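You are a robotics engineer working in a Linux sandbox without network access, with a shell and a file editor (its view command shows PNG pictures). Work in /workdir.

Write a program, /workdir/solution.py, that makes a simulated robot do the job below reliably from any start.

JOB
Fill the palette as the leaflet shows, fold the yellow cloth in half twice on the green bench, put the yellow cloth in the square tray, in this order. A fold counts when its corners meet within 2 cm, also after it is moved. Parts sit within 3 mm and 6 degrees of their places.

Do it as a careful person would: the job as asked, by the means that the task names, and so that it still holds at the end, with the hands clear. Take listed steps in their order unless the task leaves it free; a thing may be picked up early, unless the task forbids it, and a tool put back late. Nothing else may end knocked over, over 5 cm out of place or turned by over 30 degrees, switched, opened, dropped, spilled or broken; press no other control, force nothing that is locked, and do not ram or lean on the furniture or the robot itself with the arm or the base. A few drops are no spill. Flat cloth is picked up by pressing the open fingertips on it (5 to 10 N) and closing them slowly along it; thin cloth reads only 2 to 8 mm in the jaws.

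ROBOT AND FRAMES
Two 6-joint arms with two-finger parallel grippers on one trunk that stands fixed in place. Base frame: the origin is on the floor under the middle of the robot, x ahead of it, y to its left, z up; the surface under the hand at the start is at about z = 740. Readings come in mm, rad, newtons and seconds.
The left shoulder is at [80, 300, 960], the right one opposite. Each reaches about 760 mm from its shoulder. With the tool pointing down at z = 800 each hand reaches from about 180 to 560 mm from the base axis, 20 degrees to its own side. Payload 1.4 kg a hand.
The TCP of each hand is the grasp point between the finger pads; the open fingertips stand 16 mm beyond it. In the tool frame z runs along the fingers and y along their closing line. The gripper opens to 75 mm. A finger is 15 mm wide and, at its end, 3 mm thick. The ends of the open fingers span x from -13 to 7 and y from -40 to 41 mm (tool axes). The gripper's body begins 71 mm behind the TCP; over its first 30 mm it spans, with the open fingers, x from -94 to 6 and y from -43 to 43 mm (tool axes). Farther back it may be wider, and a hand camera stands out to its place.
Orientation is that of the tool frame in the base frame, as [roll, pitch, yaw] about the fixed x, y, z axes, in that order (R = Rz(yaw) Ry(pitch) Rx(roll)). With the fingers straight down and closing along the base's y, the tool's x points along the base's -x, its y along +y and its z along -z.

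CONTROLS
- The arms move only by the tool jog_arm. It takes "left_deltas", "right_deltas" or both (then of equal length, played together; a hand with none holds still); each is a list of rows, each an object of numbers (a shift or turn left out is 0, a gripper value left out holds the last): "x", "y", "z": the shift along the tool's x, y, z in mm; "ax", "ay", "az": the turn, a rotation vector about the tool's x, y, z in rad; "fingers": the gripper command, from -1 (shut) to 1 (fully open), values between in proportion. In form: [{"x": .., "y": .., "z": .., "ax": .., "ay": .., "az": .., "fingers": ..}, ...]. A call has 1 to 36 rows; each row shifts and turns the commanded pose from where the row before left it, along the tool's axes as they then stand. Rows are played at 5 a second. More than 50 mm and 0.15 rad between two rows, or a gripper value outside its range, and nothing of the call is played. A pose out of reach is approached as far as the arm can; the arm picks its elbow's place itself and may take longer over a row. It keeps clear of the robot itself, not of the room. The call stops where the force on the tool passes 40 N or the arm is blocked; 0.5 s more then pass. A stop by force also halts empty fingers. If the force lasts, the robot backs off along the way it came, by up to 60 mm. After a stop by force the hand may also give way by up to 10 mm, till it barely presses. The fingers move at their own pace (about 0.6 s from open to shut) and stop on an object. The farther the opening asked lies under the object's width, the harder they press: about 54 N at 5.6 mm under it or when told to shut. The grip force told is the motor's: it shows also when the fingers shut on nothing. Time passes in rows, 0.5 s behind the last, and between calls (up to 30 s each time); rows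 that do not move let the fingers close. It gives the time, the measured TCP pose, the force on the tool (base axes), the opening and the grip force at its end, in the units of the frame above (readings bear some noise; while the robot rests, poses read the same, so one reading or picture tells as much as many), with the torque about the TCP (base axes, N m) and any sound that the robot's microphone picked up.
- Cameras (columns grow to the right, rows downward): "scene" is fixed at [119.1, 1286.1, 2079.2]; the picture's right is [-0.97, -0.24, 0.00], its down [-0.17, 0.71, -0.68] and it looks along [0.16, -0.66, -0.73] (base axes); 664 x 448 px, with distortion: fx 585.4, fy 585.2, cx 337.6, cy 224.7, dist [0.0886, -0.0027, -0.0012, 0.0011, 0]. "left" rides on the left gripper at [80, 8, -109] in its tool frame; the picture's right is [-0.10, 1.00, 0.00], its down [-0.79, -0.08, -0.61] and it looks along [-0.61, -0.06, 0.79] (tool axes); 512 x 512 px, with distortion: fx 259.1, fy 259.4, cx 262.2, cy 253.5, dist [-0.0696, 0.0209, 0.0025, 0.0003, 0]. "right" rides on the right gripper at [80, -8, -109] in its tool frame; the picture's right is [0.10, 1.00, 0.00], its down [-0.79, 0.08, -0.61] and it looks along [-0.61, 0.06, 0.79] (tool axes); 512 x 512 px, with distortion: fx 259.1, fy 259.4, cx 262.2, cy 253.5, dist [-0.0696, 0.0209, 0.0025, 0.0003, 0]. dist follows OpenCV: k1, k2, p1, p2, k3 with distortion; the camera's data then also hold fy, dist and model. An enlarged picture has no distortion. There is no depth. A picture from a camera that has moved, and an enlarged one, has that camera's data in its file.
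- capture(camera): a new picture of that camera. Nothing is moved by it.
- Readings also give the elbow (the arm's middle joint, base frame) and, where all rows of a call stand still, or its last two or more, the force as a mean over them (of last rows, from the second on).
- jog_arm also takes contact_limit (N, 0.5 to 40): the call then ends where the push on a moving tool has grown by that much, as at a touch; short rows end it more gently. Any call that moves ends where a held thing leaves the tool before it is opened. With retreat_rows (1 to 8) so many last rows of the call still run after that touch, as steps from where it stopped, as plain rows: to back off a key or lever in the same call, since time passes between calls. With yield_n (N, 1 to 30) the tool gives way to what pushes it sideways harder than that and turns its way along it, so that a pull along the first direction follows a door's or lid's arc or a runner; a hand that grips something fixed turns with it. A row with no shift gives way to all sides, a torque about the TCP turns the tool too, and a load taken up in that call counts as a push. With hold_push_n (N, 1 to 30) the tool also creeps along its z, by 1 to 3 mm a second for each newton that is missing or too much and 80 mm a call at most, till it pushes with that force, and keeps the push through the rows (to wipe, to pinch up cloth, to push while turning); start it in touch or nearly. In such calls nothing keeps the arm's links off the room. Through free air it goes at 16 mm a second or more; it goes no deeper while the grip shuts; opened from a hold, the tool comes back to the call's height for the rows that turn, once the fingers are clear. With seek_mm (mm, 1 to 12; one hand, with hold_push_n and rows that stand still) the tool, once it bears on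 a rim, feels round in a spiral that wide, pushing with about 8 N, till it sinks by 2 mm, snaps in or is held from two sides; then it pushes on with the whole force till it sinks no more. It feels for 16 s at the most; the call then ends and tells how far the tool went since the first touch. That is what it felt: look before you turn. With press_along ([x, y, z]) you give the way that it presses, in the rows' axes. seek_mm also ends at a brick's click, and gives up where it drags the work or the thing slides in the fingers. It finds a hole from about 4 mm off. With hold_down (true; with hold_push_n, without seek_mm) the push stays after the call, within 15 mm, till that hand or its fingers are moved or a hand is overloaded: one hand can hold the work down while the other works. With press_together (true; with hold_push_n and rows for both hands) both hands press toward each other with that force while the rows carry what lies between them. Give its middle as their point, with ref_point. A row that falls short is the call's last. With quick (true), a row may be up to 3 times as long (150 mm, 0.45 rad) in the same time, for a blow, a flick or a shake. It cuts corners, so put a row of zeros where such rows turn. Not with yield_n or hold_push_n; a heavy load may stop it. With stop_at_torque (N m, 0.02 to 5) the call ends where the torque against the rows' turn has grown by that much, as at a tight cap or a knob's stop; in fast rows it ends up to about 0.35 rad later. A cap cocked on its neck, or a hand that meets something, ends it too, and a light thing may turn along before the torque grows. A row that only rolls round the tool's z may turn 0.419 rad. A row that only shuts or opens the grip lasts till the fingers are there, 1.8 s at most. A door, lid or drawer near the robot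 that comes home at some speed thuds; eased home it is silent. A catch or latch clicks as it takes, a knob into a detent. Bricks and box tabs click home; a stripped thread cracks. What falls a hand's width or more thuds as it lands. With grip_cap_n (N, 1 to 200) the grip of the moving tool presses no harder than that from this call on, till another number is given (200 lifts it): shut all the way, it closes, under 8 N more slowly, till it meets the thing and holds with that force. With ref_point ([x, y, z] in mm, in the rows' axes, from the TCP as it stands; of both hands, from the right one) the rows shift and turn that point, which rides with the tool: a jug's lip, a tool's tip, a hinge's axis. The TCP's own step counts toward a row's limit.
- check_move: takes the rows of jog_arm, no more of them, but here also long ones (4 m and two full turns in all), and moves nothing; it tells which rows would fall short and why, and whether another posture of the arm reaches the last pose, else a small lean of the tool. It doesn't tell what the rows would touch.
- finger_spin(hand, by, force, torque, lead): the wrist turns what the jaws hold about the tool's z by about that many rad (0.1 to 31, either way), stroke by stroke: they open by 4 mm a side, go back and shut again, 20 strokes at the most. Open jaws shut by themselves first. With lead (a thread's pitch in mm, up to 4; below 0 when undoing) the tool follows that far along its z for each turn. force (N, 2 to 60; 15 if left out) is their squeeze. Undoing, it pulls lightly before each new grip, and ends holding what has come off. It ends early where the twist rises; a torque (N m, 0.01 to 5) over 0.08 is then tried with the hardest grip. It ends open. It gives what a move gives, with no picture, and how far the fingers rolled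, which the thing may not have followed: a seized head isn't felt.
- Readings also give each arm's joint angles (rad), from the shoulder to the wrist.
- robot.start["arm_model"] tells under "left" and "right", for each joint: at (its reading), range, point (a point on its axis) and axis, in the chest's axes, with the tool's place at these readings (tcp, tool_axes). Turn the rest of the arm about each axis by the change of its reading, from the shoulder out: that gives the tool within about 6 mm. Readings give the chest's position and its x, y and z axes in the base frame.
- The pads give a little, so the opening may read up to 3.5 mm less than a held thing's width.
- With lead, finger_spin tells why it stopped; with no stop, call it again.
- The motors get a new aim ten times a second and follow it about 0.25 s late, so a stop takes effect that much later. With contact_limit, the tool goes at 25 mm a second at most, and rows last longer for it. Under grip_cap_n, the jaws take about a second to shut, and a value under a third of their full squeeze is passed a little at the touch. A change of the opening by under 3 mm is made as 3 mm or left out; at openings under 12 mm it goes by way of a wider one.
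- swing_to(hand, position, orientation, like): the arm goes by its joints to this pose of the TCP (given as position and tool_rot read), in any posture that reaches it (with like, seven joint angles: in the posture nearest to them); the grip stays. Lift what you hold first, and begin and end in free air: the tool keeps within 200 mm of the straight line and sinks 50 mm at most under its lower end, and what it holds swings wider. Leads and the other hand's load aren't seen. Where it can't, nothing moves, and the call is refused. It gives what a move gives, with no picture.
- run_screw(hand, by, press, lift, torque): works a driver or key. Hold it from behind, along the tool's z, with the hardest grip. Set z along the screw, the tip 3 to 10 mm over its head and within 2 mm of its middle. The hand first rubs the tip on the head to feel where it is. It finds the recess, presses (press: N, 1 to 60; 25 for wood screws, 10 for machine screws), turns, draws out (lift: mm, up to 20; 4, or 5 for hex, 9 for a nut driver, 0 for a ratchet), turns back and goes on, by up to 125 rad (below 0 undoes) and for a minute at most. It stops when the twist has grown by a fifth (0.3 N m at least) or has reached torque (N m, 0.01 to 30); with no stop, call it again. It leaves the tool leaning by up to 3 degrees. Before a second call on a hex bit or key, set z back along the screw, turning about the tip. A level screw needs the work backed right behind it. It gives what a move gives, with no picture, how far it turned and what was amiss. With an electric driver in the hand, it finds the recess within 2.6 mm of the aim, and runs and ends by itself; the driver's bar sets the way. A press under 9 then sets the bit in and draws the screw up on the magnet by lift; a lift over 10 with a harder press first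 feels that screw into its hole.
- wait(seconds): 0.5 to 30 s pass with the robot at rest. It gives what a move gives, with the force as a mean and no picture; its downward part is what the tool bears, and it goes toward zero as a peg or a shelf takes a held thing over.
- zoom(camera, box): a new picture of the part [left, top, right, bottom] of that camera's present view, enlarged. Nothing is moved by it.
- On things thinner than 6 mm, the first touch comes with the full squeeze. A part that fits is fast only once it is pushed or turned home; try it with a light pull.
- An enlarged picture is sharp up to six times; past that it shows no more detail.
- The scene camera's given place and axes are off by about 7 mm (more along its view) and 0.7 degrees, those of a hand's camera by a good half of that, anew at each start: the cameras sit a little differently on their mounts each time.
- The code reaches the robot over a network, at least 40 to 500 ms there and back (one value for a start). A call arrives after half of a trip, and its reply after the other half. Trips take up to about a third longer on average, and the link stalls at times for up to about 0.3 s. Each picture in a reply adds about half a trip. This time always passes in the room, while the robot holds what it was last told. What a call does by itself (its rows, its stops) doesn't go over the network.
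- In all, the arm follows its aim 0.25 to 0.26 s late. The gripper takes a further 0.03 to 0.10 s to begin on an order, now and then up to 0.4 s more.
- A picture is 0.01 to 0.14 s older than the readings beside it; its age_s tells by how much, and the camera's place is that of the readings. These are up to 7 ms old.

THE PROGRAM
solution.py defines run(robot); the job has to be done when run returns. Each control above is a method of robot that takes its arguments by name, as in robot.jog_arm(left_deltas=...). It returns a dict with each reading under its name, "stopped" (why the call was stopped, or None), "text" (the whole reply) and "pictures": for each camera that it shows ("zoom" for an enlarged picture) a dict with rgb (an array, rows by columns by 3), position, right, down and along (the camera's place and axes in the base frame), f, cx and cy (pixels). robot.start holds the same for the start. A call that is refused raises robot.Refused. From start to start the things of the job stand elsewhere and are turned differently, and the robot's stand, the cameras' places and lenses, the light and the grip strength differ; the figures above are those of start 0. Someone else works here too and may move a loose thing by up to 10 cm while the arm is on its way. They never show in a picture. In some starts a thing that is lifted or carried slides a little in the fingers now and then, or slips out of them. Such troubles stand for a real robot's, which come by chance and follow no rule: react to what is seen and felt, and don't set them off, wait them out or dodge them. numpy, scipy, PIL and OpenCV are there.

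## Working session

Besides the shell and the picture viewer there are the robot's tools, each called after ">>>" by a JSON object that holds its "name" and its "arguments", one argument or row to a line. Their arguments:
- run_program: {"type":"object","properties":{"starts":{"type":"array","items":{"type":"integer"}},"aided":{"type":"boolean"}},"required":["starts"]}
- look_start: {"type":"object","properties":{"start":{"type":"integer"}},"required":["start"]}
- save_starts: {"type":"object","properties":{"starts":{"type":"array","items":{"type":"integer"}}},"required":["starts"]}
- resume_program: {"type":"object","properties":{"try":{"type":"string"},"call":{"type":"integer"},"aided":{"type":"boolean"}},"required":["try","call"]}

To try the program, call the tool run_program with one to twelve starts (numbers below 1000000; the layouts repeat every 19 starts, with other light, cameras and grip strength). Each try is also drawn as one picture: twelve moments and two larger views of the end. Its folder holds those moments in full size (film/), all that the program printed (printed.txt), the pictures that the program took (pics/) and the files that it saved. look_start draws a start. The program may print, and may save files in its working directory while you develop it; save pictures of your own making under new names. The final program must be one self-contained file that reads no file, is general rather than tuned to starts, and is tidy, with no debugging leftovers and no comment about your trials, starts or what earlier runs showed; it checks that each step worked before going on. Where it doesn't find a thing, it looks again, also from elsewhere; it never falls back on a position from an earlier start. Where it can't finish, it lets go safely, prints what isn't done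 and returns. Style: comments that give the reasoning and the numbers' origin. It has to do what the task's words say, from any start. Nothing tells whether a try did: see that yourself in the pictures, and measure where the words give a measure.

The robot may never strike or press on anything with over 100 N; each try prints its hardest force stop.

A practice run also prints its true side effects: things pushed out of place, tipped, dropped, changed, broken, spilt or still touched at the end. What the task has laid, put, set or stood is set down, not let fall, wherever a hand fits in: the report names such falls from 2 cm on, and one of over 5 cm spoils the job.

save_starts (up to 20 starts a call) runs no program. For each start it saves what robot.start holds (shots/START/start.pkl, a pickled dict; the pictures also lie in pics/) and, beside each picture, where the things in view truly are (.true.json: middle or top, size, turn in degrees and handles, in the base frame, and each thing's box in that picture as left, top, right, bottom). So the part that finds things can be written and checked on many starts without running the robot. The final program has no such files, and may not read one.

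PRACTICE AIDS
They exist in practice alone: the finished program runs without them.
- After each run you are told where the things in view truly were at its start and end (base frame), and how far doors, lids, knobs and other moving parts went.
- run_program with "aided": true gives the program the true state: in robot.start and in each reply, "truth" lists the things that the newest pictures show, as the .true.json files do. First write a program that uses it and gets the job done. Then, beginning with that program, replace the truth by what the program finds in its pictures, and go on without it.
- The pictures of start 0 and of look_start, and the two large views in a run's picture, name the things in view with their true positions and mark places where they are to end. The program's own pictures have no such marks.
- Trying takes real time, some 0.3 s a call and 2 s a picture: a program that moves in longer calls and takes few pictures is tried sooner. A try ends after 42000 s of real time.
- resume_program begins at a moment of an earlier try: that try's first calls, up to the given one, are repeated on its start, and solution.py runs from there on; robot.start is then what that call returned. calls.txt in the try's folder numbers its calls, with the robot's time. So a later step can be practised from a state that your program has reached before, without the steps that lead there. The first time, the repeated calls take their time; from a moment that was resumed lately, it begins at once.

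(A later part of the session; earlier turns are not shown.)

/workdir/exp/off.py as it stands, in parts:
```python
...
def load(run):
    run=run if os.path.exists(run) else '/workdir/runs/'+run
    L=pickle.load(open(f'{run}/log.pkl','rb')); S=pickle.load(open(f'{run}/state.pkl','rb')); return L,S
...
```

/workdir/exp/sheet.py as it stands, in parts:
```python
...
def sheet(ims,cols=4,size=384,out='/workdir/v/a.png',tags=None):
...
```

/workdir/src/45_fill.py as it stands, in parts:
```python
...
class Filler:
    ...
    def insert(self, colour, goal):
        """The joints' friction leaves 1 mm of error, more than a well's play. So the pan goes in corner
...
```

>>> {"name": "run_program", "arguments": {
  "starts": [0,2,3,9,13,16,17,14,19,21],
  "aided": true
}}

```text
start 0: the program ran to its end; ended at 58 s after 98 calls; force stops 0; side effects: quay tray was pushed out of place; quay cloth is still touched; picture: runs/020_start0/film.png
truly, at the start (base frame, mm): china palette middle [254.0, 324.0, 748.0], turned -87.0 degrees; yellow paint pan middle [501.0, 333.0, 749.0], turned 176.0 degrees; orange paint pan middle [309.0, 170.0, 749.0], turned 100.0 degrees; red paint pan middle [450.0, 298.0, 758.0], turned 0.0 degrees; purple paint pan middle [443.0, 368.0, 758.0], turned 105.0 degrees; blue paint pan middle [463.0, 200.0, 755.0], turned -171.0 degrees; green paint pan middle [395.0, 299.0, 758.0], turned 86.0 degrees; brown paint pan middle [467.0, 443.0, 758.0], turned 19.0 degrees; black paint pan middle [366.0, 158.0, 749.0], turned -22.0 degrees; yellow cloth middle [393.0, 13.0, 759.0], its own corners [[321.0, 6.0, 741.0], [405.0, -57.0, 741.0], [456.0, -59.0, 741.0], [457.0, 156.0, 741.0]], 27% lying open; green bench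 top [550.0, 250.0, 740.0], turned -90.0 degrees; square tray top [305.0, -291.0, 745.0], turned -82.0 degrees; pan board middle [415.0, 330.0, 744.0], turned -90.0 degrees; square tray middle [305.0, -291.0, 755.0], turned -82.0 degrees
truly, at the end (base frame, mm): china palette middle [254.0, 324.0, 748.0], turned -87.0 degrees; yellow paint pan middle [501.0, 333.0, 749.0], turned 176.0 degrees; orange paint pan middle [309.0, 170.0, 749.0], turned 100.0 degrees; red paint pan middle [450.0, 298.0, 758.0], turned 0.0 degrees; purple paint pan middle [443.0, 368.0, 758.0], turned 105.0 degrees; blue paint pan middle [463.0, 200.0, 755.0], turned -171.0 degrees; green paint pan middle [395.0, 299.0, 758.0], turned 86.0 degrees; brown paint pan middle [467.0, 443.0, 758.0], turned 19.0 degrees; black paint pan middle [366.0, 158.0, 749.0], turned -22.0 degrees; yellow cloth middle [393.0, 12.0, 757.0], its own corners [[321.0, 5.0, 741.0], [405.0, -59.0, 741.0], [442.0, -59.0, 751.0], [435.0, 146.0, 747.0]], 27% lying open; green bench top [550.0, 250.0, 740.0], turned -90.0 degrees; square tray top [305.0, -351.0, 745.0], turned -83.0 degrees; pan board middle [415.0, 330.0, 744.0], turned -90.0 degrees; palette leaflet middle [728.0, 270.0, 873.0], turned -108.0 degrees; square tray middle [305.0, -351.0, 755.0], turned -83.0 degrees
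EXC Disturbed("the jaws didn't catch the cloth") [('main', 2002), ('spread', 1766), ('take', 1721)]
real 275 58.2

start 2: the program ran to its end; ended at 327 s after 260 calls; force stops 0; side effects: quay tray was pushed out of place; picture: runs/020_start2/film.png
truly, at the start (base frame, mm): china palette middle [308.0, 375.0, 748.0], turned -95.0 degrees; yellow paint pan middle [577.0, 383.0, 749.0], turned 132.0 degrees; orange paint pan middle [397.0, 215.0, 749.0], turned -163.0 degrees; red paint pan middle [500.0, 348.0, 758.0], turned 0.0 degrees; purple paint pan middle [479.0, 419.0, 758.0], turned -91.0 degrees; blue paint pan middle [472.0, 226.0, 749.0], turned -121.0 degrees; green paint pan middle [441.0, 356.0, 758.0], turned 65.0 degrees; brown paint pan middle [548.0, 498.0, 754.0], turned 169.0 degrees; black paint pan middle [314.0, 205.0, 749.0], turned 27.0 degrees; yellow cloth middle [431.0, 45.0, 760.0], its own corners [[369.0, 46.0, 741.0], [443.0, -25.0, 741.0], [477.0, -25.0, 741.0], [461.0, 190.0, 741.0]], 28% lying open; green bench top [600.0, 300.0, 740.0], turned -90.0 degrees; square tray top [325.0, -214.0, 745.0], turned -85.0 degrees; square tray middle [325.0, -214.0, 755.0], turned -85.0 degrees; pan board middle [465.0, 380.0, 744.0], turned -90.0 degrees
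truly, at the end (base frame, mm): china palette middle [308.0, 375.0, 748.0], turned -95.0 degrees; yellow paint pan middle [577.0, 383.0, 749.0], turned 132.0 degrees; orange paint pan middle [397.0, 215.0, 749.0], turned -163.0 degrees; red paint pan middle [500.0, 348.0, 758.0], turned 0.0 degrees; purple paint pan middle [479.0, 419.0, 758.0], turned -91.0 degrees; blue paint pan middle [472.0, 226.0, 749.0], turned -121.0 degrees; green paint pan middle [441.0, 356.0, 758.0], turned 65.0 degrees; brown paint pan middle [548.0, 498.0, 754.0], turned 169.0 degrees; black paint pan middle [314.0, 205.0, 749.0], turned 27.0 degrees; yellow cloth middle [382.0, 106.0, 752.0], its own corners [[342.0, 133.0, 748.0], [428.0, 51.0, 741.0], [341.0, 162.0, 774.0], [501.0, 166.0, 741.0]], 29% lying open; green bench top [600.0, 300.0, 740.0], turned -90.0 degrees; square tray top [321.0, -301.0, 745.0], turned -84.0 degrees; pan board middle [465.0, 380.0, 744.0], turned -90.0 degrees; palette leaflet middle [785.0, 270.0, 873.0], turned -69.0 degrees; square tray middle [321.0, -301.0, 755.0], turned -84.0 degrees
EXC KeyboardInterrupt('watchdog time') [('main', 2008), ('trial', 1974), ('move', 286), ('move_both', 281), ('play', 271), ('send', 235), ('g', 1883)]
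real 2101 326.3

start 3: the program ran to its end; ended at 234 s after 155 calls; force stops 0; side effects: quay tray was pushed out of place; picture: runs/020_start3/film.png
truly, at the start (base frame, mm): china palette middle [309.0, 355.0, 748.0], turned -91.0 degrees; yellow paint pan middle [500.0, 411.0, 758.0], turned -90.0 degrees; orange paint pan middle [378.0, 204.0, 749.0], turned 113.0 degrees; red paint pan middle [500.0, 348.0, 758.0], turned 0.0 degrees; purple paint pan middle [437.0, 459.0, 758.0], turned -100.0 degrees; blue paint pan middle [539.0, 290.0, 757.0], turned 59.0 degrees; green paint pan middle [430.0, 411.0, 758.0], turned 0.0 degrees; brown paint pan middle [524.0, 524.0, 753.0], turned -38.0 degrees; black paint pan middle [412.0, 355.0, 758.0], turned -69.0 degrees; yellow cloth middle [451.0, 120.0, 758.0], its own corners [[390.0, 145.0, 741.0], [445.0, 54.0, 741.0], [492.0, 32.0, 741.0], [565.0, 212.0, 741.0]], 25% lying open; green bench top [600.0, 300.0, 740.0], turned -90.0 degrees; square tray top [329.0, -214.0, 745.0], turned -93.0 degrees; pan board middle [465.0, 380.0, 744.0], turned -90.0 degrees; square tray middle [329.0, -214.0, 755.0], turned -93.0 degrees
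truly, at the end (base frame, mm): china palette middle [309.0, 355.0, 748.0], turned -91.0 degrees; yellow paint pan middle [500.0, 411.0, 758.0], turned -90.0 degrees; orange paint pan middle [378.0, 204.0, 749.0], turned 113.0 degrees; red paint pan middle [500.0, 348.0, 758.0], turned 0.0 degrees; purple paint pan middle [437.0, 459.0, 758.0], turned -100.0 degrees; blue paint pan middle [539.0, 290.0, 757.0], turned 59.0 degrees; green paint pan middle [430.0, 411.0, 758.0], turned 0.0 degrees; brown paint pan middle [524.0, 524.0, 753.0], turned -38.0 degrees; black paint pan middle [412.0, 355.0, 758.0], turned -69.0 degrees; yellow cloth middle [393.0, 10.0, 745.0], its own corners [[281.0, 37.0, 741.0], [283.0, -82.0, 762.0], [538.0, -124.0, 760.0], [539.0, 101.0, 741.0]], 69% lying open; green bench top [600.0, 300.0, 740.0], turned -90.0 degrees; square tray top [329.0, -297.0, 745.0], turned -93.0 degrees; pan board middle [465.0, 380.0, 744.0], turned -90.0 degrees; palette leaflet middle [746.0, 364.0, 873.0], turned -96.0 degrees; square tray middle [329.0, -297.0, 755.0], turned -93.0 degrees
real 1259 233.0

start 9: the program ran to its end; ended at 331 s after 239 calls; force stops 0; side effects: quay tray was pushed out of place; picture: runs/020_start9/film.png
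truly, at the start (base frame, mm): china palette middle [354.0, 339.0, 748.0], turned -90.0 degrees; yellow paint pan middle [645.0, 393.0, 749.0], turned -19.0 degrees; orange paint pan middle [433.0, 200.0, 749.0], turned -57.0 degrees; red paint pan middle [541.0, 381.0, 758.0], turned -19.0 degrees; purple paint pan middle [480.0, 474.0, 758.0], turned -90.0 degrees; blue paint pan middle [550.0, 285.0, 758.0], turned -90.0 degrees; green paint pan middle [502.0, 204.0, 749.0], turned -137.0 degrees; brown paint pan middle [569.0, 480.0, 758.0], turned -53.0 degrees; black paint pan middle [480.0, 348.0, 758.0], turned -90.0 degrees; yellow cloth middle [432.0, 95.0, 759.0], its own corners [[364.0, 108.0, 741.0], [425.0, 18.0, 741.0], [474.0, 13.0, 741.0], [548.0, 186.0, 743.0]], 24% lying open; green bench top [650.0, 300.0, 740.0], turned -90.0 degrees; square tray top [395.0, -236.0, 745.0], turned -99.0 degrees; pan board middle [515.0, 380.0, 744.0], turned -90.0 degrees; square tray middle [395.0, -236.0, 755.0], turned -99.0 degrees
truly, at the end (base frame, mm): china palette middle [354.0, 339.0, 748.0], turned -90.0 degrees; yellow paint pan middle [645.0, 393.0, 749.0], turned -19.0 degrees; orange paint pan middle [433.0, 200.0, 749.0], turned -57.0 degrees; red paint pan middle [541.0, 381.0, 758.0], turned -19.0 degrees; purple paint pan middle [480.0, 474.0, 758.0], turned -90.0 degrees; blue paint pan middle [550.0, 285.0, 758.0], turned -90.0 degrees; green paint pan middle [502.0, 204.0, 749.0], turned -137.0 degrees; brown paint pan middle [569.0, 480.0, 758.0], turned -53.0 degrees; black paint pan middle [480.0, 348.0, 758.0], turned -90.0 degrees; yellow cloth middle [405.0, 8.0, 743.0], its own corners [[232.0, 141.0, 739.0], [315.0, -153.0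, 741.0], [568.0, -136.0, 741.0], [534.0, 158.0, 741.0]], 88% lying open; green bench top [650.0, 300.0, 740.0], turned -90.0 degrees; square tray top [395.0, -306.0, 745.0], turned -99.0 degrees; square tray middle [395.0, -306.0, 755.0], turned -99.0 degrees; pan board middle [515.0, 380.0, 744.0], turned -90.0 degrees
EXC KeyboardInterrupt('watchdog time') [('main', 2008), ('trial', 1975), ('look', 1892), ('look', 315), ('g', 1883)]
real 1878 330.4

start 13: the program ran to its end; ended at 332 s after 251 calls; force stops 0; side effects: quay tray was pushed out of place; picture: runs/020_start13/film.png
truly, at the start (base frame, mm): china palette middle [255.0, 420.0, 748.0], turned -90.0 degrees; yellow paint pan middle [546.0, 397.0, 749.0], turned -39.0 degrees; orange paint pan middle [370.0, 258.0, 749.0], turned -64.0 degrees; red paint pan middle [481.0, 353.0, 758.0], turned 84.0 degrees; purple paint pan middle [380.0, 524.0, 758.0], turned -90.0 degrees; blue paint pan middle [437.0, 274.0, 749.0], turned 174.0 degrees; green paint pan middle [389.0, 447.0, 758.0], turned 32.0 degrees; brown paint pan middle [450.0, 524.0, 758.0], turned -90.0 degrees; black paint pan middle [306.0, 261.0, 749.0], turned 117.0 degrees; yellow cloth middle [414.0, 134.0, 762.0], its own corners [[350.0, 165.0, 741.0], [386.0, 59.0, 741.0], [440.0, 40.0, 741.0], [502.0, 245.0, 741.0]], 27% lying open; green bench top [550.0, 350.0, 740.0], turned -90.0 degrees; square tray top [283.0, -150.0, 745.0], turned -87.0 degrees; square tray middle [283.0, -150.0, 755.0], turned -87.0 degrees; pan board middle [415.0, 430.0, 744.0], turned -90.0 degrees
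truly, at the end (base frame, mm): china palette middle [255.0, 420.0, 748.0], turned -90.0 degrees; yellow paint pan middle [546.0, 397.0, 749.0], turned -39.0 degrees; orange paint pan middle [370.0, 258.0, 749.0], turned -64.0 degrees; red paint pan middle [481.0, 353.0, 758.0], turned 84.0 degrees; purple paint pan middle [380.0, 524.0, 758.0], turned -90.0 degrees; blue paint pan middle [437.0, 274.0, 749.0], turned 174.0 degrees; green paint pan middle [389.0, 447.0, 758.0], turned 32.0 degrees; brown paint pan middle [450.0, 524.0, 758.0], turned -90.0 degrees; black paint pan middle [306.0, 261.0, 749.0], turned 117.0 degrees; yellow cloth middle [443.0, 37.0, 742.0], its own corners [[288.0, 190.0, 741.0], [351.0, -68.0, 741.0], [596.0, -110.0, 753.0], [559.0, 137.0, 741.0]], 91% lying open; green bench top [550.0, 350.0, 740.0], turned -90.0 degrees; square tray top [285.0, -279.0, 745.0], turned -88.0 degrees; pan board middle [415.0, 430.0, 744.0], turned -90.0 degrees; square tray middle [285.0, -279.0, 755.0], turned -88.0 degrees
EXC KeyboardInterrupt('watchdog time') [('main', 2008), ('trial', 1974), ('move', 286), ('move_both', 281), ('play', 271), ('send', 235), ('g', 1883)]
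real 1897 331.6

start 16: the program ran to its end; ended at 77 s after 55 calls; force stops 0; side effects: quay tray was pushed out of place; quay cloth is still touched; picture: runs/020_start16/film.png
truly, at the start (base frame, mm): china palette middle [355.0, 309.0, 748.0], turned -91.0 degrees; yellow paint pan middle [643.0, 360.0, 749.0], turned 142.0 degrees; orange paint pan middle [454.0, 265.0, 758.0], turned -107.0 degrees; red paint pan middle [525.0, 361.0, 758.0], turned -42.0 degrees; purple paint pan middle [473.0, 458.0, 758.0], turned -123.0 degrees; blue paint pan middle [543.0, 240.0, 758.0], turned -95.0 degrees; green paint pan middle [520.0, 179.0, 749.0], turned 113.0 degrees; brown paint pan middle [563.0, 464.0, 755.0], turned 175.0 degrees; black paint pan middle [448.0, 165.0, 749.0], turned 49.0 degrees; yellow cloth middle [425.0, -11.0, 760.0], its own corners [[358.0, 8.0, 741.0], [421.0, -82.0, 741.0], [465.0, -92.0, 741.0], [516.0, 102.0, 744.0]], 23% lying open; green bench top [650.0, 250.0, 740.0], turned -90.0 degrees; square tray top [412.0, -235.0, 745.0], turned -93.0 degrees; pan board middle [516.0, 337.0, 744.0], turned -95.0 degrees; square tray middle [412.0, -235.0, 755.0], turned -93.0 degrees
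truly, at the end (base frame, mm): china palette middle [355.0, 309.0, 748.0], turned -91.0 degrees; yellow paint pan middle [643.0, 360.0, 749.0], turned 142.0 degrees; orange paint pan middle [454.0, 265.0, 758.0], turned -107.0 degrees; red paint pan middle [525.0, 361.0, 758.0], turned -42.0 degrees; purple paint pan middle [473.0, 458.0, 758.0], turned -123.0 degrees; blue paint pan middle [543.0, 240.0, 758.0], turned -95.0 degrees; green paint pan middle [520.0, 179.0, 749.0], turned 113.0 degrees; brown paint pan middle [563.0, 464.0, 755.0], turned 175.0 degrees; black paint pan middle [448.0, 165.0, 749.0], turned 49.0 degrees; yellow cloth middle [429.0, -10.0, 757.0], its own corners [[356.0, 6.0, 741.0], [421.0, -82.0, 741.0], [457.0, -85.0, 741.0], [507.0, 92.0, 741.0]], 24% lying open; green bench top [650.0, 250.0, 740.0], turned -90.0 degrees; pan board middle [516.0, 337.0, 744.0], turned -95.0 degrees; square tray middle [412.0, -334.0, 755.0], turned -93.0 degrees; palette leaflet middle [831.0, 267.0, 873.0], turned -91.0 degrees
EXC Disturbed("the jaws didn't catch the cloth") [('main', 2002), ('spread', 1766), ('take', 1721)]
real 353 77.0

start 17: the program ran to its end; ended at 331 s after 229 calls; force stops 0; side effects: none; picture: runs/020_start17/film.png
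truly, at the start (base frame, mm): china palette middle [309.0, 359.0, 748.0], turned -91.0 degrees; yellow paint pan middle [580.0, 375.0, 749.0], turned -27.0 degrees; orange paint pan middle [412.0, 269.0, 758.0], turned -54.0 degrees; red paint pan middle [497.0, 315.0, 758.0], turned 63.0 degrees; purple paint pan middle [452.0, 475.0, 758.0], turned -3.0 degrees; blue paint pan middle [514.0, 245.0, 754.0], turned -35.0 degrees; green paint pan middle [430.0, 411.0, 758.0], turned 0.0 degrees; brown paint pan middle [518.0, 493.0, 758.0], turned 167.0 degrees; black paint pan middle [412.0, 319.0, 758.0], turned -81.0 degrees; yellow cloth middle [447.0, 95.0, 759.0], its own corners [[380.0, 107.0, 741.0], [446.0, 21.0, 741.0], [498.0, 16.0, 741.0], [501.0, 206.0, 755.0]], 24% lying open; green bench top [600.0, 300.0, 740.0], turned -90.0 degrees; square tray top [351.0, -249.0, 745.0], turned -79.0 degrees; pan board middle [465.0, 380.0, 744.0], turned -90.0 degrees; square tray middle [351.0, -249.0, 755.0], turned -79.0 degrees; palette leaflet middle [754.0, 392.0, 873.0], turned -83.0 degrees
truly, at the end (base frame, mm): china palette middle [309.0, 359.0, 748.0], turned -91.0 degrees; yellow paint pan middle [580.0, 375.0, 749.0], turned -27.0 degrees; orange paint pan middle [412.0, 269.0, 758.0], turned -54.0 degrees; red paint pan middle [497.0, 315.0, 758.0], turned 63.0 degrees; purple paint pan middle [452.0, 475.0, 758.0], turned -3.0 degrees; blue paint pan middle [514.0, 245.0, 754.0], turned -35.0 degrees; green paint pan middle [430.0, 411.0, 758.0], turned 0.0 degrees; brown paint pan middle [518.0, 493.0, 758.0], turned 167.0 degrees; black paint pan middle [412.0, 319.0, 758.0], turned -81.0 degrees; yellow cloth middle [491.0, 47.0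, 750.0], its own corners [[534.0, 126.0, 755.0], [544.0, -100.0, 741.0], [356.0, -21.0, 741.0], [418.0, 124.0, 745.0]], 37% lying open; green bench top [600.0, 300.0, 740.0], turned -90.0 degrees; square tray top [355.0, -292.0, 745.0], turned -80.0 degrees; square tray middle [355.0, -292.0, 755.0], turned -80.0 degrees; pan board middle [465.0, 380.0, 744.0], turned -90.0 degrees
EXC KeyboardInterrupt('watchdog time') [('main', 2008), ('trial', 1975), ('look', 1892), ('look', 315), ('g', 1883)]
real 1909 330.8

start 14: the program ran to its end; ended at 336 s after 249 calls; force stops 0; side effects: quay tray was pushed out of place; picture: runs/020_start14/film.png
truly, at the start (base frame, mm): china palette middle [305.0, 358.0, 748.0], turned -90.0 degrees; yellow paint pan middle [477.0, 335.0, 758.0], turned -20.0 degrees; orange paint pan middle [409.0, 321.0, 758.0], turned -132.0 degrees; red paint pan middle [595.0, 449.0, 749.0], turned -150.0 degrees; purple paint pan middle [403.0, 521.0, 758.0], turned -8.0 degrees; blue paint pan middle [503.0, 401.0, 758.0], turned 39.0 degrees; green paint pan middle [436.0, 452.0, 758.0], turned -143.0 degrees; brown paint pan middle [500.0, 524.0, 758.0], turned -90.0 degrees; black paint pan middle [434.0, 251.0, 749.0], turned -42.0 degrees; yellow cloth middle [472.0, 133.0, 760.0], its own corners [[409.0, 143.0, 741.0], [489.0, 73.0, 741.0], [540.0, 74.0, 741.0], [497.0, 280.0, 742.0]], 28% lying open; green bench top [600.0, 350.0, 740.0], turned -90.0 degrees; square tray top [352.0, -205.0, 745.0], turned -82.0 degrees; pan board middle [465.0, 430.0, 744.0], turned -90.0 degrees; square tray middle [352.0, -205.0, 755.0], turned -82.0 degrees
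truly, at the end (base frame, mm): china palette middle [305.0, 358.0, 748.0], turned -90.0 degrees; yellow paint pan middle [477.0, 335.0, 758.0], turned -20.0 degrees; orange paint pan middle [409.0, 321.0, 758.0], turned -132.0 degrees; red paint pan middle [595.0, 449.0, 749.0], turned -150.0 degrees; purple paint pan middle [403.0, 521.0, 758.0], turned -8.0 degrees; blue paint pan middle [503.0, 401.0, 758.0], turned 39.0 degrees; green paint pan middle [436.0, 452.0, 758.0], turned -143.0 degrees; brown paint pan middle [500.0, 524.0, 758.0], turned -90.0 degrees; black paint pan middle [434.0, 251.0, 749.0], turned -42.0 degrees; yellow cloth middle [440.0, -19.0, 742.0], its own corners [[300.0, 140.0, 741.0], [300.0, -151.0, 741.0], [584.0, -180.0, 750.0], [591.0, 116.0, 741.0]], 96% lying open; green bench top [600.0, 350.0, 740.0], turned -90.0 degrees; square tray top [351.0, -290.0, 745.0], turned -82.0 degrees; pan board middle [465.0, 430.0, 744.0], turned -90.0 degrees; square tray middle [351.0, -290.0, 755.0], turned -82.0 degrees
EXC KeyboardInterrupt('watchdog time') [('main', 2008), ('trial', 1974), ('move', 286), ('move_both', 281), ('play', 271), ('send', 235), ('g', 1883)]
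real 1972 335.7

start 19: the program ran to its end; ended at 330 s after 205 calls; force stops 0; side effects: quay tray was pushed out of place; picture: runs/020_start19/film.png
truly, at the start (base frame, mm): china palette middle [254.0, 324.0, 748.0], turned -87.0 degrees; yellow paint pan middle [501.0, 333.0, 749.0], turned 176.0 degrees; orange paint pan middle [309.0, 170.0, 749.0], turned 100.0 degrees; red paint pan middle [450.0, 298.0, 758.0], turned 0.0 degrees; purple paint pan middle [443.0, 368.0, 758.0], turned 105.0 degrees; blue paint pan middle [463.0, 200.0, 755.0], turned -171.0 degrees; green paint pan middle [395.0, 299.0, 758.0], turned 86.0 degrees; brown paint pan middle [467.0, 443.0, 758.0], turned 19.0 degrees; black paint pan middle [366.0, 158.0, 749.0], turned -22.0 degrees; yellow cloth middle [393.0, 13.0, 759.0], its own corners [[321.0, 6.0, 741.0], [405.0, -57.0, 741.0], [456.0, -59.0, 741.0], [457.0, 156.0, 741.0]], 27% lying open; green bench top [550.0, 250.0, 740.0], turned -90.0 degrees; square tray top [305.0, -291.0, 745.0], turned -82.0 degrees; pan board middle [415.0, 330.0, 744.0], turned -90.0 degrees; square tray middle [305.0, -291.0, 755.0], turned -82.0 degrees
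truly, at the end (base frame, mm): china palette middle [254.0, 324.0, 748.0], turned -87.0 degrees; yellow paint pan middle [501.0, 333.0, 749.0], turned 176.0 degrees; orange paint pan middle [309.0, 170.0, 749.0], turned 100.0 degrees; red paint pan middle [450.0, 298.0, 758.0], turned 0.0 degrees; purple paint pan middle [443.0, 368.0, 758.0], turned 105.0 degrees; blue paint pan middle [463.0, 200.0, 755.0], turned -171.0 degrees; green paint pan middle [395.0, 299.0, 758.0], turned 86.0 degrees; brown paint pan middle [467.0, 443.0, 758.0], turned 19.0 degrees; black paint pan middle [365.0, 160.0, 749.0], turned -23.0 degrees; yellow cloth middle [417.0, -27.0, 742.0], its own corners [[292.0, 146.0, 743.0], [262.0, -140.0, 741.0], [537.0, -197.0, 756.0], [574.0, 102.0, 741.0]], 96% lying open; green bench top [550.0, 250.0, 740.0], turned -90.0 degrees; square tray top [306.0, -352.0, 745.0], turned -82.0 degrees; palette leaflet middle [729.0, 270.0, 873.0], turned -108.0 degrees; pan board middle [415.0, 330.0, 744.0], turned -90.0 degrees; square tray middle [306.0, -352.0, 755.0], turned -82.0 degrees
EXC KeyboardInterrupt('watchdog time') [('main', 2008), ('trial', 1975), ('look', 1892), ('look', 315), ('g', 1883)]
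real 1998 330.3

start 21: the program ran to its end; ended at 63 s after 56 calls; force stops 0; side effects: quay tray was pushed out of place; quay cloth is still touched; picture: runs/020_start21/film.png
truly, at the start (base frame, mm): china palette middle [308.0, 375.0, 748.0], turned -95.0 degrees; yellow paint pan middle [577.0, 383.0, 749.0], turned 132.0 degrees; orange paint pan middle [397.0, 215.0, 749.0], turned -163.0 degrees; red paint pan middle [500.0, 348.0, 758.0], turned 0.0 degrees; purple paint pan middle [479.0, 419.0, 758.0], turned -91.0 degrees; blue paint pan middle [472.0, 226.0, 749.0], turned -121.0 degrees; green paint pan middle [441.0, 356.0, 758.0], turned 65.0 degrees; brown paint pan middle [548.0, 498.0, 754.0], turned 169.0 degrees; black paint pan middle [314.0, 205.0, 749.0], turned 27.0 degrees; yellow cloth middle [431.0, 45.0, 760.0], its own corners [[369.0, 46.0, 741.0], [443.0, -25.0, 741.0], [477.0, -25.0, 741.0], [461.0, 190.0, 741.0]], 28% lying open; green bench top [600.0, 300.0, 740.0], turned -90.0 degrees; square tray top [325.0, -214.0, 745.0], turned -85.0 degrees; pan board middle [465.0, 380.0, 744.0], turned -90.0 degrees; square tray middle [325.0, -214.0, 755.0], turned -85.0 degrees
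truly, at the end (base frame, mm): china palette middle [308.0, 375.0, 748.0], turned -95.0 degrees; yellow paint pan middle [577.0, 383.0, 749.0], turned 132.0 degrees; orange paint pan middle [397.0, 215.0, 749.0], turned -163.0 degrees; red paint pan middle [500.0, 348.0, 758.0], turned 0.0 degrees; purple paint pan middle [479.0, 419.0, 758.0], turned -91.0 degrees; blue paint pan middle [472.0, 226.0, 749.0], turned -121.0 degrees; green paint pan middle [441.0, 356.0, 758.0], turned 65.0 degrees; brown paint pan middle [548.0, 498.0, 754.0], turned 169.0 degrees; yellow cloth middle [432.0, 45.0, 760.0], its own corners [[369.0, 46.0, 741.0], [443.0, -25.0, 741.0], [469.0, -23.0, 741.0], [469.0, 159.0, 741.0]], 26% lying open; green bench top [600.0, 300.0, 740.0], turned -90.0 degrees; square tray top [327.0, -299.0, 745.0], turned -86.0 degrees; pan board middle [465.0, 380.0, 744.0], turned -90.0 degrees; palette leaflet middle [785.0, 270.0, 873.0], turned -69.0 degrees; square tray middle [327.0, -299.0, 755.0], turned -86.0 degrees; painted wood block middle [470.0, -300.0, 563.0], turned -90.0 degrees
EXC Disturbed("the jaws didn't catch the cloth") [('main', 2002), ('spread', 1766), ('take', 1721)]
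real 279 63.2
```

```bash
cd /workdir; python3 - <<'E'
import json,glob
R=[]
for f in sorted(glob.glob('runs/020_*/trials.txt')):
    for l in open(f): p=json.loads(l); p['s']=f.split('start')[1].split('/')[0]; R.append(p)
R.sort(key=lambda p:(p['slide'],p['out'],p['open']))
print('s idx log | slide out open F lean | zp at lat tilt df slid | w0 w1 held | hr wide land after')
for p in R: print(p['s'],p['idx'],p['log'],'|',p['slide'],p['out'],p['open'],p['force'],p['lean'],'|',p['zp'],p['at'],p['lat'],p['tilt'],p['df'],p['slid'],'|',p['w0'],p['w1'],[int(x) for x in p['held']],'|',p['hr'],p['wide'],p['land'],p['after'])
E
for s in 0 16 21; do grep -E "pinched|held|PAIR|sight" runs/020_start$s/notes.txt | cut -c1-160; done
```

```text
s idx log | slide out open F lean | zp at lat tilt df slid | w0 w1 held | hr wide land after
13 0 25 | 0.0 -5 22 9 0.0 | 1.6 -5.8 -1.0 -0.27 10.2 9.9 | 1.3 1.3 [4, -1, 6] | 29.5 60 [30, 8, 2] 0.2
13 0 36 | 0.0 -5 22 9 0.14 | 2.1 -5.0 -0.0 -0.35 8.8 9.4 | 1.5 0.0 [9, -18, 48] | 16.8 30 [16, -6, 8] 0.5
9 0 48 | 0.0 -5 22 6 0.0 | 4.5 -3.9 -0.9 0.04 7.0 7.0 | 1.9 0.0 [6, -21, 61] | 17.5 60 [16, 5, 1] 0.4
2 3 58 | 0.0 -5 30 6 0.07 | 2.0 -6.0 -0.1 -0.11 6.0 2.7 | 1.7 1.7 [0, -2, 18] | 10.1 30 [13, 1, 1] 0.2
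9 0 51 | 0.0 -5 30 9 0.14 | 5.1 -4.6 0.1 0.14 7.8 10.7 | 1.6 1.6 [6, 0, 21] | 28.2 60 [33, 6, -1] 0.6
2 3 47 | 0.0 -5 40 9 0.21 | 2.2 -6.2 0.4 -0.06 8.4 1.3 | 1.3 1.3 [-2, -14, 18] | 18.8 30 [28, 5, 1] 0.3
13 3 30 | 0.0 2 30 9 0.21 | 0.4 0.3 4.7 -0.37 7.0 0.5 | 2.2 2.2 [4, 0, 18] | 30.9 60 [35, -4, 1] 0.6
19 0 22 | 0.0 2 30 9 0.0 | 3.6 1.8 0.0 -0.06 9.6 10.1 | 0.0 0.0 [1, -28, 53] | 17.4 60 [29, 4, 1] 0.3
2 3 55 | 0.0 2 30 9 0.07 | 2.4 0.7 -0.8 -0.67 6.7 -8.8 | 1.7 1.5 [-11, -12, 29] | 19.3 60 [27, 1, 1] 0.4
3 1 25 | 0.0 2 30 9 0.0 | 1.5 2.6 0.5 0.27 9.2 2.0 | 2.3 2.3 [1, -7, 27] | 31.4 30 [46, 1, 1] 0.7
14 0 44 | 0.0 2 40 6 0.21 | 4.8 1.3 -0.1 -0.11 7.3 10.2 | 2.3 2.3 [1, -3, 16] | 11.1 60 [32, -6, 1] 9
2 0 26 | 0.0 2 40 6 0.28 | 4.5 2.6 -0.2 0.1 7.5 -2.1 | 0.0 0.0 [-13, -30, 52] | 18.2 30 [34, -1, 1] 0.1
3 1 30 | 0.0 2 40 9 0.14 | 1.2 4.0 0.5 0.38 9.8 5.7 | 2.3 2.3 [1, -1, 17] | 17.6 60 [14, -3, 22] 9
17 3 29 | 0.0 8 22 6 0.07 | 3.8 9.5 -0.2 0.1 6.5 7.4 | 1.6 0.0 [1, -37, 43] | 13.7 30 [33, 6, 3] 0.1
19 0 38 | 0.0 8 22 9 0.0 | 3.1 8.3 -0.4 0.2 9.8 4.7 | 2.0 0.6 [-9, -16, 15] | 29.9 30 [42, 2, 1] 0.2
9 2 41 | 0.0 8 22 9 0.14 | 1.5 8.5 -1.0 -0.23 9.1 -2.9 | 0.0 0.0 [-1, -39, 20] | 23.7 30 [30, -5, 6] 0.0
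13 3 44 | 0.0 8 40 9 0.07 | -0.7 7.0 3.5 -0.19 7.3 -1.8 | 2.2 2.2 [8, -5, 25] | 10.3 30 [36, 2, 1] 1.0
3 1 22 | 0.0 8 40 6 0.0 | 1.9 8.6 -0.3 0.16 8.8 -0.1 | 2.3 2.3 [-1, -7, 28] | 9.7 60 [42, 0, 1] 1.2
9 0 37 | 0.0 14 22 9 0.14 | 5.1 15.8 0.6 0.41 10.9 4.0 | 0.0 0.0 [7, -46, 56] | 28.8 60 [41, 4, 4] 0.1
13 3 33 | 0.0 14 30 9 0.21 | 0.1 13.0 2.3 -0.16 7.4 -3.3 | 2.0 2.0 [-2, -12, 29] | 29.4 30 [51, -6, 1] 0.6
13 3 47 | 0.0 14 40 6 0.07 | 0.0 12.8 2.7 -0.07 4.9 -1.6 | 3.1 3.1 [-7, -6, 37] | 8.9 60 [25, -16, 1] 9
14 2 32 | 0.0 14 40 9 0.0 | -4.3 12.8 0.9 -0.21 7.9 -3.5 | 1.9 1.9 [17, -24, 27] | 18.3 30 [61, -7, 1] 0.3
14 2 48 | 0.0 14 40 6 0.35 | -2.4 12.0 -5.2 -0.54 5.2 -3.2 | 1.9 1.9 [6, -23, 17] | 19.6 60 [63, 0, 3] 0.4
19 1 44 | 0.0 14 40 6 0.14 | 0.8 14.7 0.1 0.02 5.9 3.0 | 2.2 2.2 [8, -12, 23] | 17.2 60 [45, -7, 1] 4.5
9 1 28 | 0.0 14 40 6 0.0 | 1.3 15.8 -1.5 0.21 6.9 1.2 | 2.2 2.2 [7, -9, 38] | 29.9 60 [16, 7, 1] 9
9 0 34 | 0.0 14 40 6 0.14 | 4.9 14.4 0.3 0.16 8.0 1.6 | 2.2 1.9 [5, -6, 34] | 29.0 60 [65, 10, 1] 0.6
14 2 51 | 0.5 -5 22 6 0.14 | -3.9 -7.3 -0.8 0.1 4.8 4.7 | 1.5 1.5 [-5, -2, 11] | 32.3 30 [24, 17, 10] 0.4
17 1 24 | 0.5 -5 22 6 0.21 | -0.6 -5.1 -2.5 -0.1 8.3 5.7 | 1.2 1.0 [5, -1, 16] | 22.0 30 [8, -9, 1] 1.3
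17 2 51 | 0.5 -5 22 6 0.0 | 1.5 -4.7 0.4 0.23 5.0 12.0 | 0.0 0.0 [-1, -27, 45] | 20.3 60 [14, -1, 1] 0.4
17 3 38 | 0.5 -5 30 6 0.28 | 5.3 -2.4 -0.9 0.71 6.2 10.0 | 1.6 1.6 [0, 0, 20] | 19.6 30 [21, 4, 5] 1.7
17 3 43 | 0.5 -5 30 6 0.0 | 3.4 -4.8 0.5 0.05 6.3 11.3 | 1.8 1.8 [2, 0, 17] | 10.4 60 [8, 13, 6] 9
2 0 40 | 0.5 2 22 9 0.28 | 6.0 4.1 1.4 0.84 8.0 8.4 | 1.3 0.0 [-8, -39, 48] | 29.8 60 [21, -6, 1] 0.1
13 0 39 | 0.5 2 30 6 0.0 | 1.2 3.6 0.5 0.32 7.8 12.6 | 1.8 1.8 [10, -2, 18] | 29.3 30 [33, 5, 1] 0.5
14 3 38 | 0.5 2 30 9 0.28 | 3.2 -1.5 4.2 -0.83 9.9 5.4 | 2.3 2.3 [4, 0, 20] | 22.7 30 [32, -4, 1] 0.6
17 2 48 | 0.5 2 30 9 0.21 | 1.7 3.9 1.0 0.49 8.0 17.6 | 0.0 0.0 [3, -42, 43] | 16.2 30 [25, -1, 1] 0.3
2 3 31 | 0.5 2 30 6 0.21 | 4.2 1.4 0.1 -0.21 6.1 2.0 | 2.1 2.1 [6, -12, 32] | 9.0 30 [31, 7, 1] 0.1
14 0 25 | 0.5 2 40 6 0.0 | 4.1 3.4 0.2 0.28 5.8 13.7 | 1.5 1.5 [-6, -17, 23] | 18.4 60 [40, 3, 1] 0.5
19 1 26 | 0.5 2 40 9 0.0 | -0.8 1.8 0.8 -0.06 10.4 13.7 | 2.5 2.5 [-1, -5, 22] | 9.6 60 [37, -4, 2] 0.6
19 3 35 | 0.5 2 40 9 0.42 | 3.7 -2.6 8.5 -0.4 7.3 4.5 | 2.8 2.5 [6, -1, 21] | 22.4 30 [37, 1, 1] 1.4
13 0 50 | 0.5 8 22 6 0.21 | 2.4 9.8 0.4 0.48 6.9 7.6 | 0.0 0.0 [10, -49, 59] | 17.4 60 [34, 1, 1] 0.2
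14 0 41 | 0.5 8 30 6 0.0 | 3.8 7.8 -0.2 -0.06 5.6 10.2 | 1.5 1.5 [-9, -16, 24] | 9.8 30 [39, -3, 1] 0.6
2 3 44 | 0.5 8 30 9 0.0 | 2.0 5.0 -0.3 -0.59 6.1 -8.2 | 2.1 2.1 [-3, -7, 31] | 11.6 30 [27, 4, 1] 0.4
14 2 29 | 0.5 8 40 6 0.14 | -3.2 7.8 -0.8 -0.12 4.3 7.1 | 0.0 0.0 [6, -60, 36] | 9.9 60 [49, -9, 1] 0.4
14 3 35 | 0.5 8 40 9 0.21 | 3.2 6.0 2.4 -0.26 8.5 7.0 | 2.7 2.7 [8, -6, 26] | 37.5 60 [44, 4, 1] 0.6
2 3 34 | 0.5 8 40 6 0.0 | 3.5 6.8 1.1 -0.48 6.8 0.6 | 2.3 2.3 [-5, -16, 30] | 10.1 60 [8, 13, 1] 0.1
2 0 50 | 0.5 8 40 6 0.07 | 5.8 8.6 0.8 0.38 7.3 15.7 | 2.5 2.5 [9, 3, 38] | 19.3 60 [-4, -16, 8] 9
9 0 25 | 0.5 8 40 9 0.14 | 4.9 7.7 -0.3 -0.3 10.2 14.5 | 0.0 0.0 [2, -55, 48] | 28.0 60 [44, -1, 3] 0.5
14 0 22 | 0.5 14 22 6 0.21 | 5.4 16.8 0.3 0.61 7.4 7.4 | 0.0 0.0 [-6, -48, 52] | 8.7 30 [35, 5, 7] 0.1
19 1 29 | 0.5 14 22 6 0.0 | -0.2 13.7 0.8 -0.16 7.3 4.9 | 2.0 2.0 [0, -15, 26] | 29.8 30 [39, -1, 8] 0.4
9 2 44 | 0.5 14 22 6 0.14 | 2.1 13.4 -1.4 -0.34 5.5 2.2 | 0.0 0.0 [6, -51, 42] | 18.4 30 [35, -5, 1] 0.3
19 3 32 | 0.5 14 30 9 0.35 | 3.6 8.3 13.6 -0.84 7.6 4.5 | 2.0 2.0 [7, -7, 29] | 21.6 30 [35, -9, 1] 0.5
19 0 41 | 0.5 14 30 9 0.0 | 3.0 13.9 -0.7 0.04 10.7 10.5 | 0.6 0.6 [-10, -13, 12] | 18.3 30 [35, -10, 1] 0.3
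9 0 22 | 0.5 14 30 6 0.0 | 4.7 14.2 -0.6 0.06 7.9 8.8 | 0.0 0.0 [4, -58, 60] | 8.1 60 [43, -2, 1] 0.1
13 0 22 | 0.5 14 40 9 0.14 | 2.3 15.0 0.4 0.21 10.2 11.3 | 2.2 2.2 [2, -10, 32] | 9.6 60 [46, -1, 1] 0.9
17 3 35 | 0.5 14 40 9 0.0 | 2.6 15.2 0.1 0.11 9.1 15.6 | 4.8 4.8 [0, -12, 31] | 30.3 30 [50, 2, 1] 0.1
2 0 37 | 0.5 14 40 6 0.0 | 5.1 15.1 0.7 0.31 8.0 14.5 | 2.9 2.9 [0, -10, 31] | 18.6 30 [36, -2, 1] 1.3
  sight left [458.3 157.2 740. ] [-3.1 -1.5  0. ] true [-1.3 -1.2  1. ]
  pinched left 0.0 [  2.6 -14.6   2.5]
  sight right [458.1 -63.8 740. ] [-3.8  4.7  0. ] true [-2.1  4.8  1. ]
  pinched right 6.6 [-1.5 14.8  0.8]
  held [(0.0, array([19.2, 29. , 15. ])), (6.3, array([  7. , -31.2,   8.9]))]
  sight left [518.3 106.3 740. ] None true [-2.3 -4.3  4. ]
  pinched left 4.6 [ 10.8 -17.3   7.7]
  sight right [465.1 -90.7 740. ] [-5.2 -0.6  0. ] true [-3.1  0.7  1. ]
  pinched right 1.2 [ 1.5 15.2  0.7]
  held [(2.6, array([ 9.1, 13.8, 20.7])), (0.0, array([  3. , -29. ,  20.6]))]
  sight left [462.4 192.5 740. ] [-0.8 -1.4  0. ] true [-1.4 -2.5  1. ]
  pinched left 2.9 [  6.9 -13.6   2.4]
  sight right [479.  -25.9 740. ] [-2.5  2.3  0. ] true [-2.   0.9  1. ]
  pinched right 1.8 [ 0.6 14.1 -1.3]
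  held [(2.6, array([ 3.8,  6.2, 20.8])), (0.0, array([  9.5, -31.8,  20.5]))]
```

```bash
cd /workdir
python3 - <<'E'
import pickle,glob,sys
sys.path.insert(0,'exp'); from sheet import sheet
ims=[];tags=[]
for s,i in ((2,26),(14,29),(9,25),(3,22),(19,26),(9,28),(13,47),(17,35)):
    L=pickle.load(open(f'runs/020_start{s}/log.pkl','rb'))
    for j in (i,i+1,i+2):
        ims.append(L[j]['pic']['rgb'][:,:,::-1]); tags.append(f's{s} {j}')
sheet(ims,6,260,tags=tags)
P=pickle.load(open('runs/020_start0/state.pkl','rb'))['probe']
import re
for y,z,yaw,t,sl in P:
    m=re.search(r'rows? (\d+)[^;]*',t); 
    print(y,z,round(yaw,2),t[:0],[ (330-10*(int(a)-1),b[:28]) for a,b in re.findall(r'row (\d+): ([^;]*)',t)[:1]], 'slack<0 at',next((330-10*i for i,s in enumerate(sl) if s<0),None))
E
```

```text
-60 745 0  [(160, 'the arm would meet the robot')] slack<0 at None
-60 745 0.79  [(200, 'the arm would meet the robot')] slack<0 at None
-60 745 -1.57  [(220, 'the arm would meet the robot')] slack<0 at None
-60 745 -2.36  [(260, 'the arm would meet the robot')] slack<0 at None
-60 900 0  [] slack<0 at None
-60 900 0.79  [] slack<0 at None
-60 900 -2.36  [] slack<0 at None
0 745 0  [(160, 'the arm would meet the robot')] slack<0 at None
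0 745 0.79  [(200, 'the arm would meet the robot')] slack<0 at None
0 745 -1.57  [(220, 'the arm would meet the robot')] slack<0 at None
0 745 -2.36  [(260, 'the arm would meet the robot')] slack<0 at None
0 900 0  [] slack<0 at None
0 900 0.79  [] slack<0 at None
0 900 -1.57  [] slack<0 at None
0 900 -2.36  [] slack<0 at None
60 745 0  [(160, 'the arm would meet the robot')] slack<0 at None
60 745 0.79  [(200, 'the arm would meet the robot')] slack<0 at None
60 745 -1.57  [(220, 'the arm would meet the robot')] slack<0 at None
60 745 -2.36  [(260, 'the arm would meet the robot')] slack<0 at None
60 900 0  [] slack<0 at None
60 900 0.79  [] slack<0 at None
60 900 -1.57  [] slack<0 at None
60 900 -2.36  [] slack<0 at None
120 745 0  [(160, 'the arm would meet the robot')] slack<0 at None
120 745 0.79  [(200, 'the arm would meet the robot')] slack<0 at None
120 745 -1.57  [(220, 'the arm would meet the robot')] slack<0 at None
120 745 -2.36  [(260, 'the arm would meet the robot')] slack<0 at None
120 900 0  [] slack<0 at None
120 900 0.79  [] slack<0 at None
120 900 -1.57  [] slack<0 at None
120 900 -2.36  [] slack<0 at None
120 1050 0  [(170, 'joint 4 at its end (1 is at ')] slack<0 at 190
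180 745 0  [(170, 'the arm would meet the robot')] slack<0 at None
180 745 0.79  [(200, 'the arm would meet the robot')] slack<0 at None
180 745 -1.57  [(220, 'the arm would meet the robot')] slack<0 at None
180 745 -2.36  [(270, 'the arm would meet the robot')] slack<0 at None
180 900 0  [] slack<0 at None
180 900 0.79  [] slack<0 at None
180 900 -1.57  [] slack<0 at None
180 900 -2.36  [] slack<0 at None
180 1050 0  [(180, 'joint 4 at its end (1 is at ')] slack<0 at 190
```

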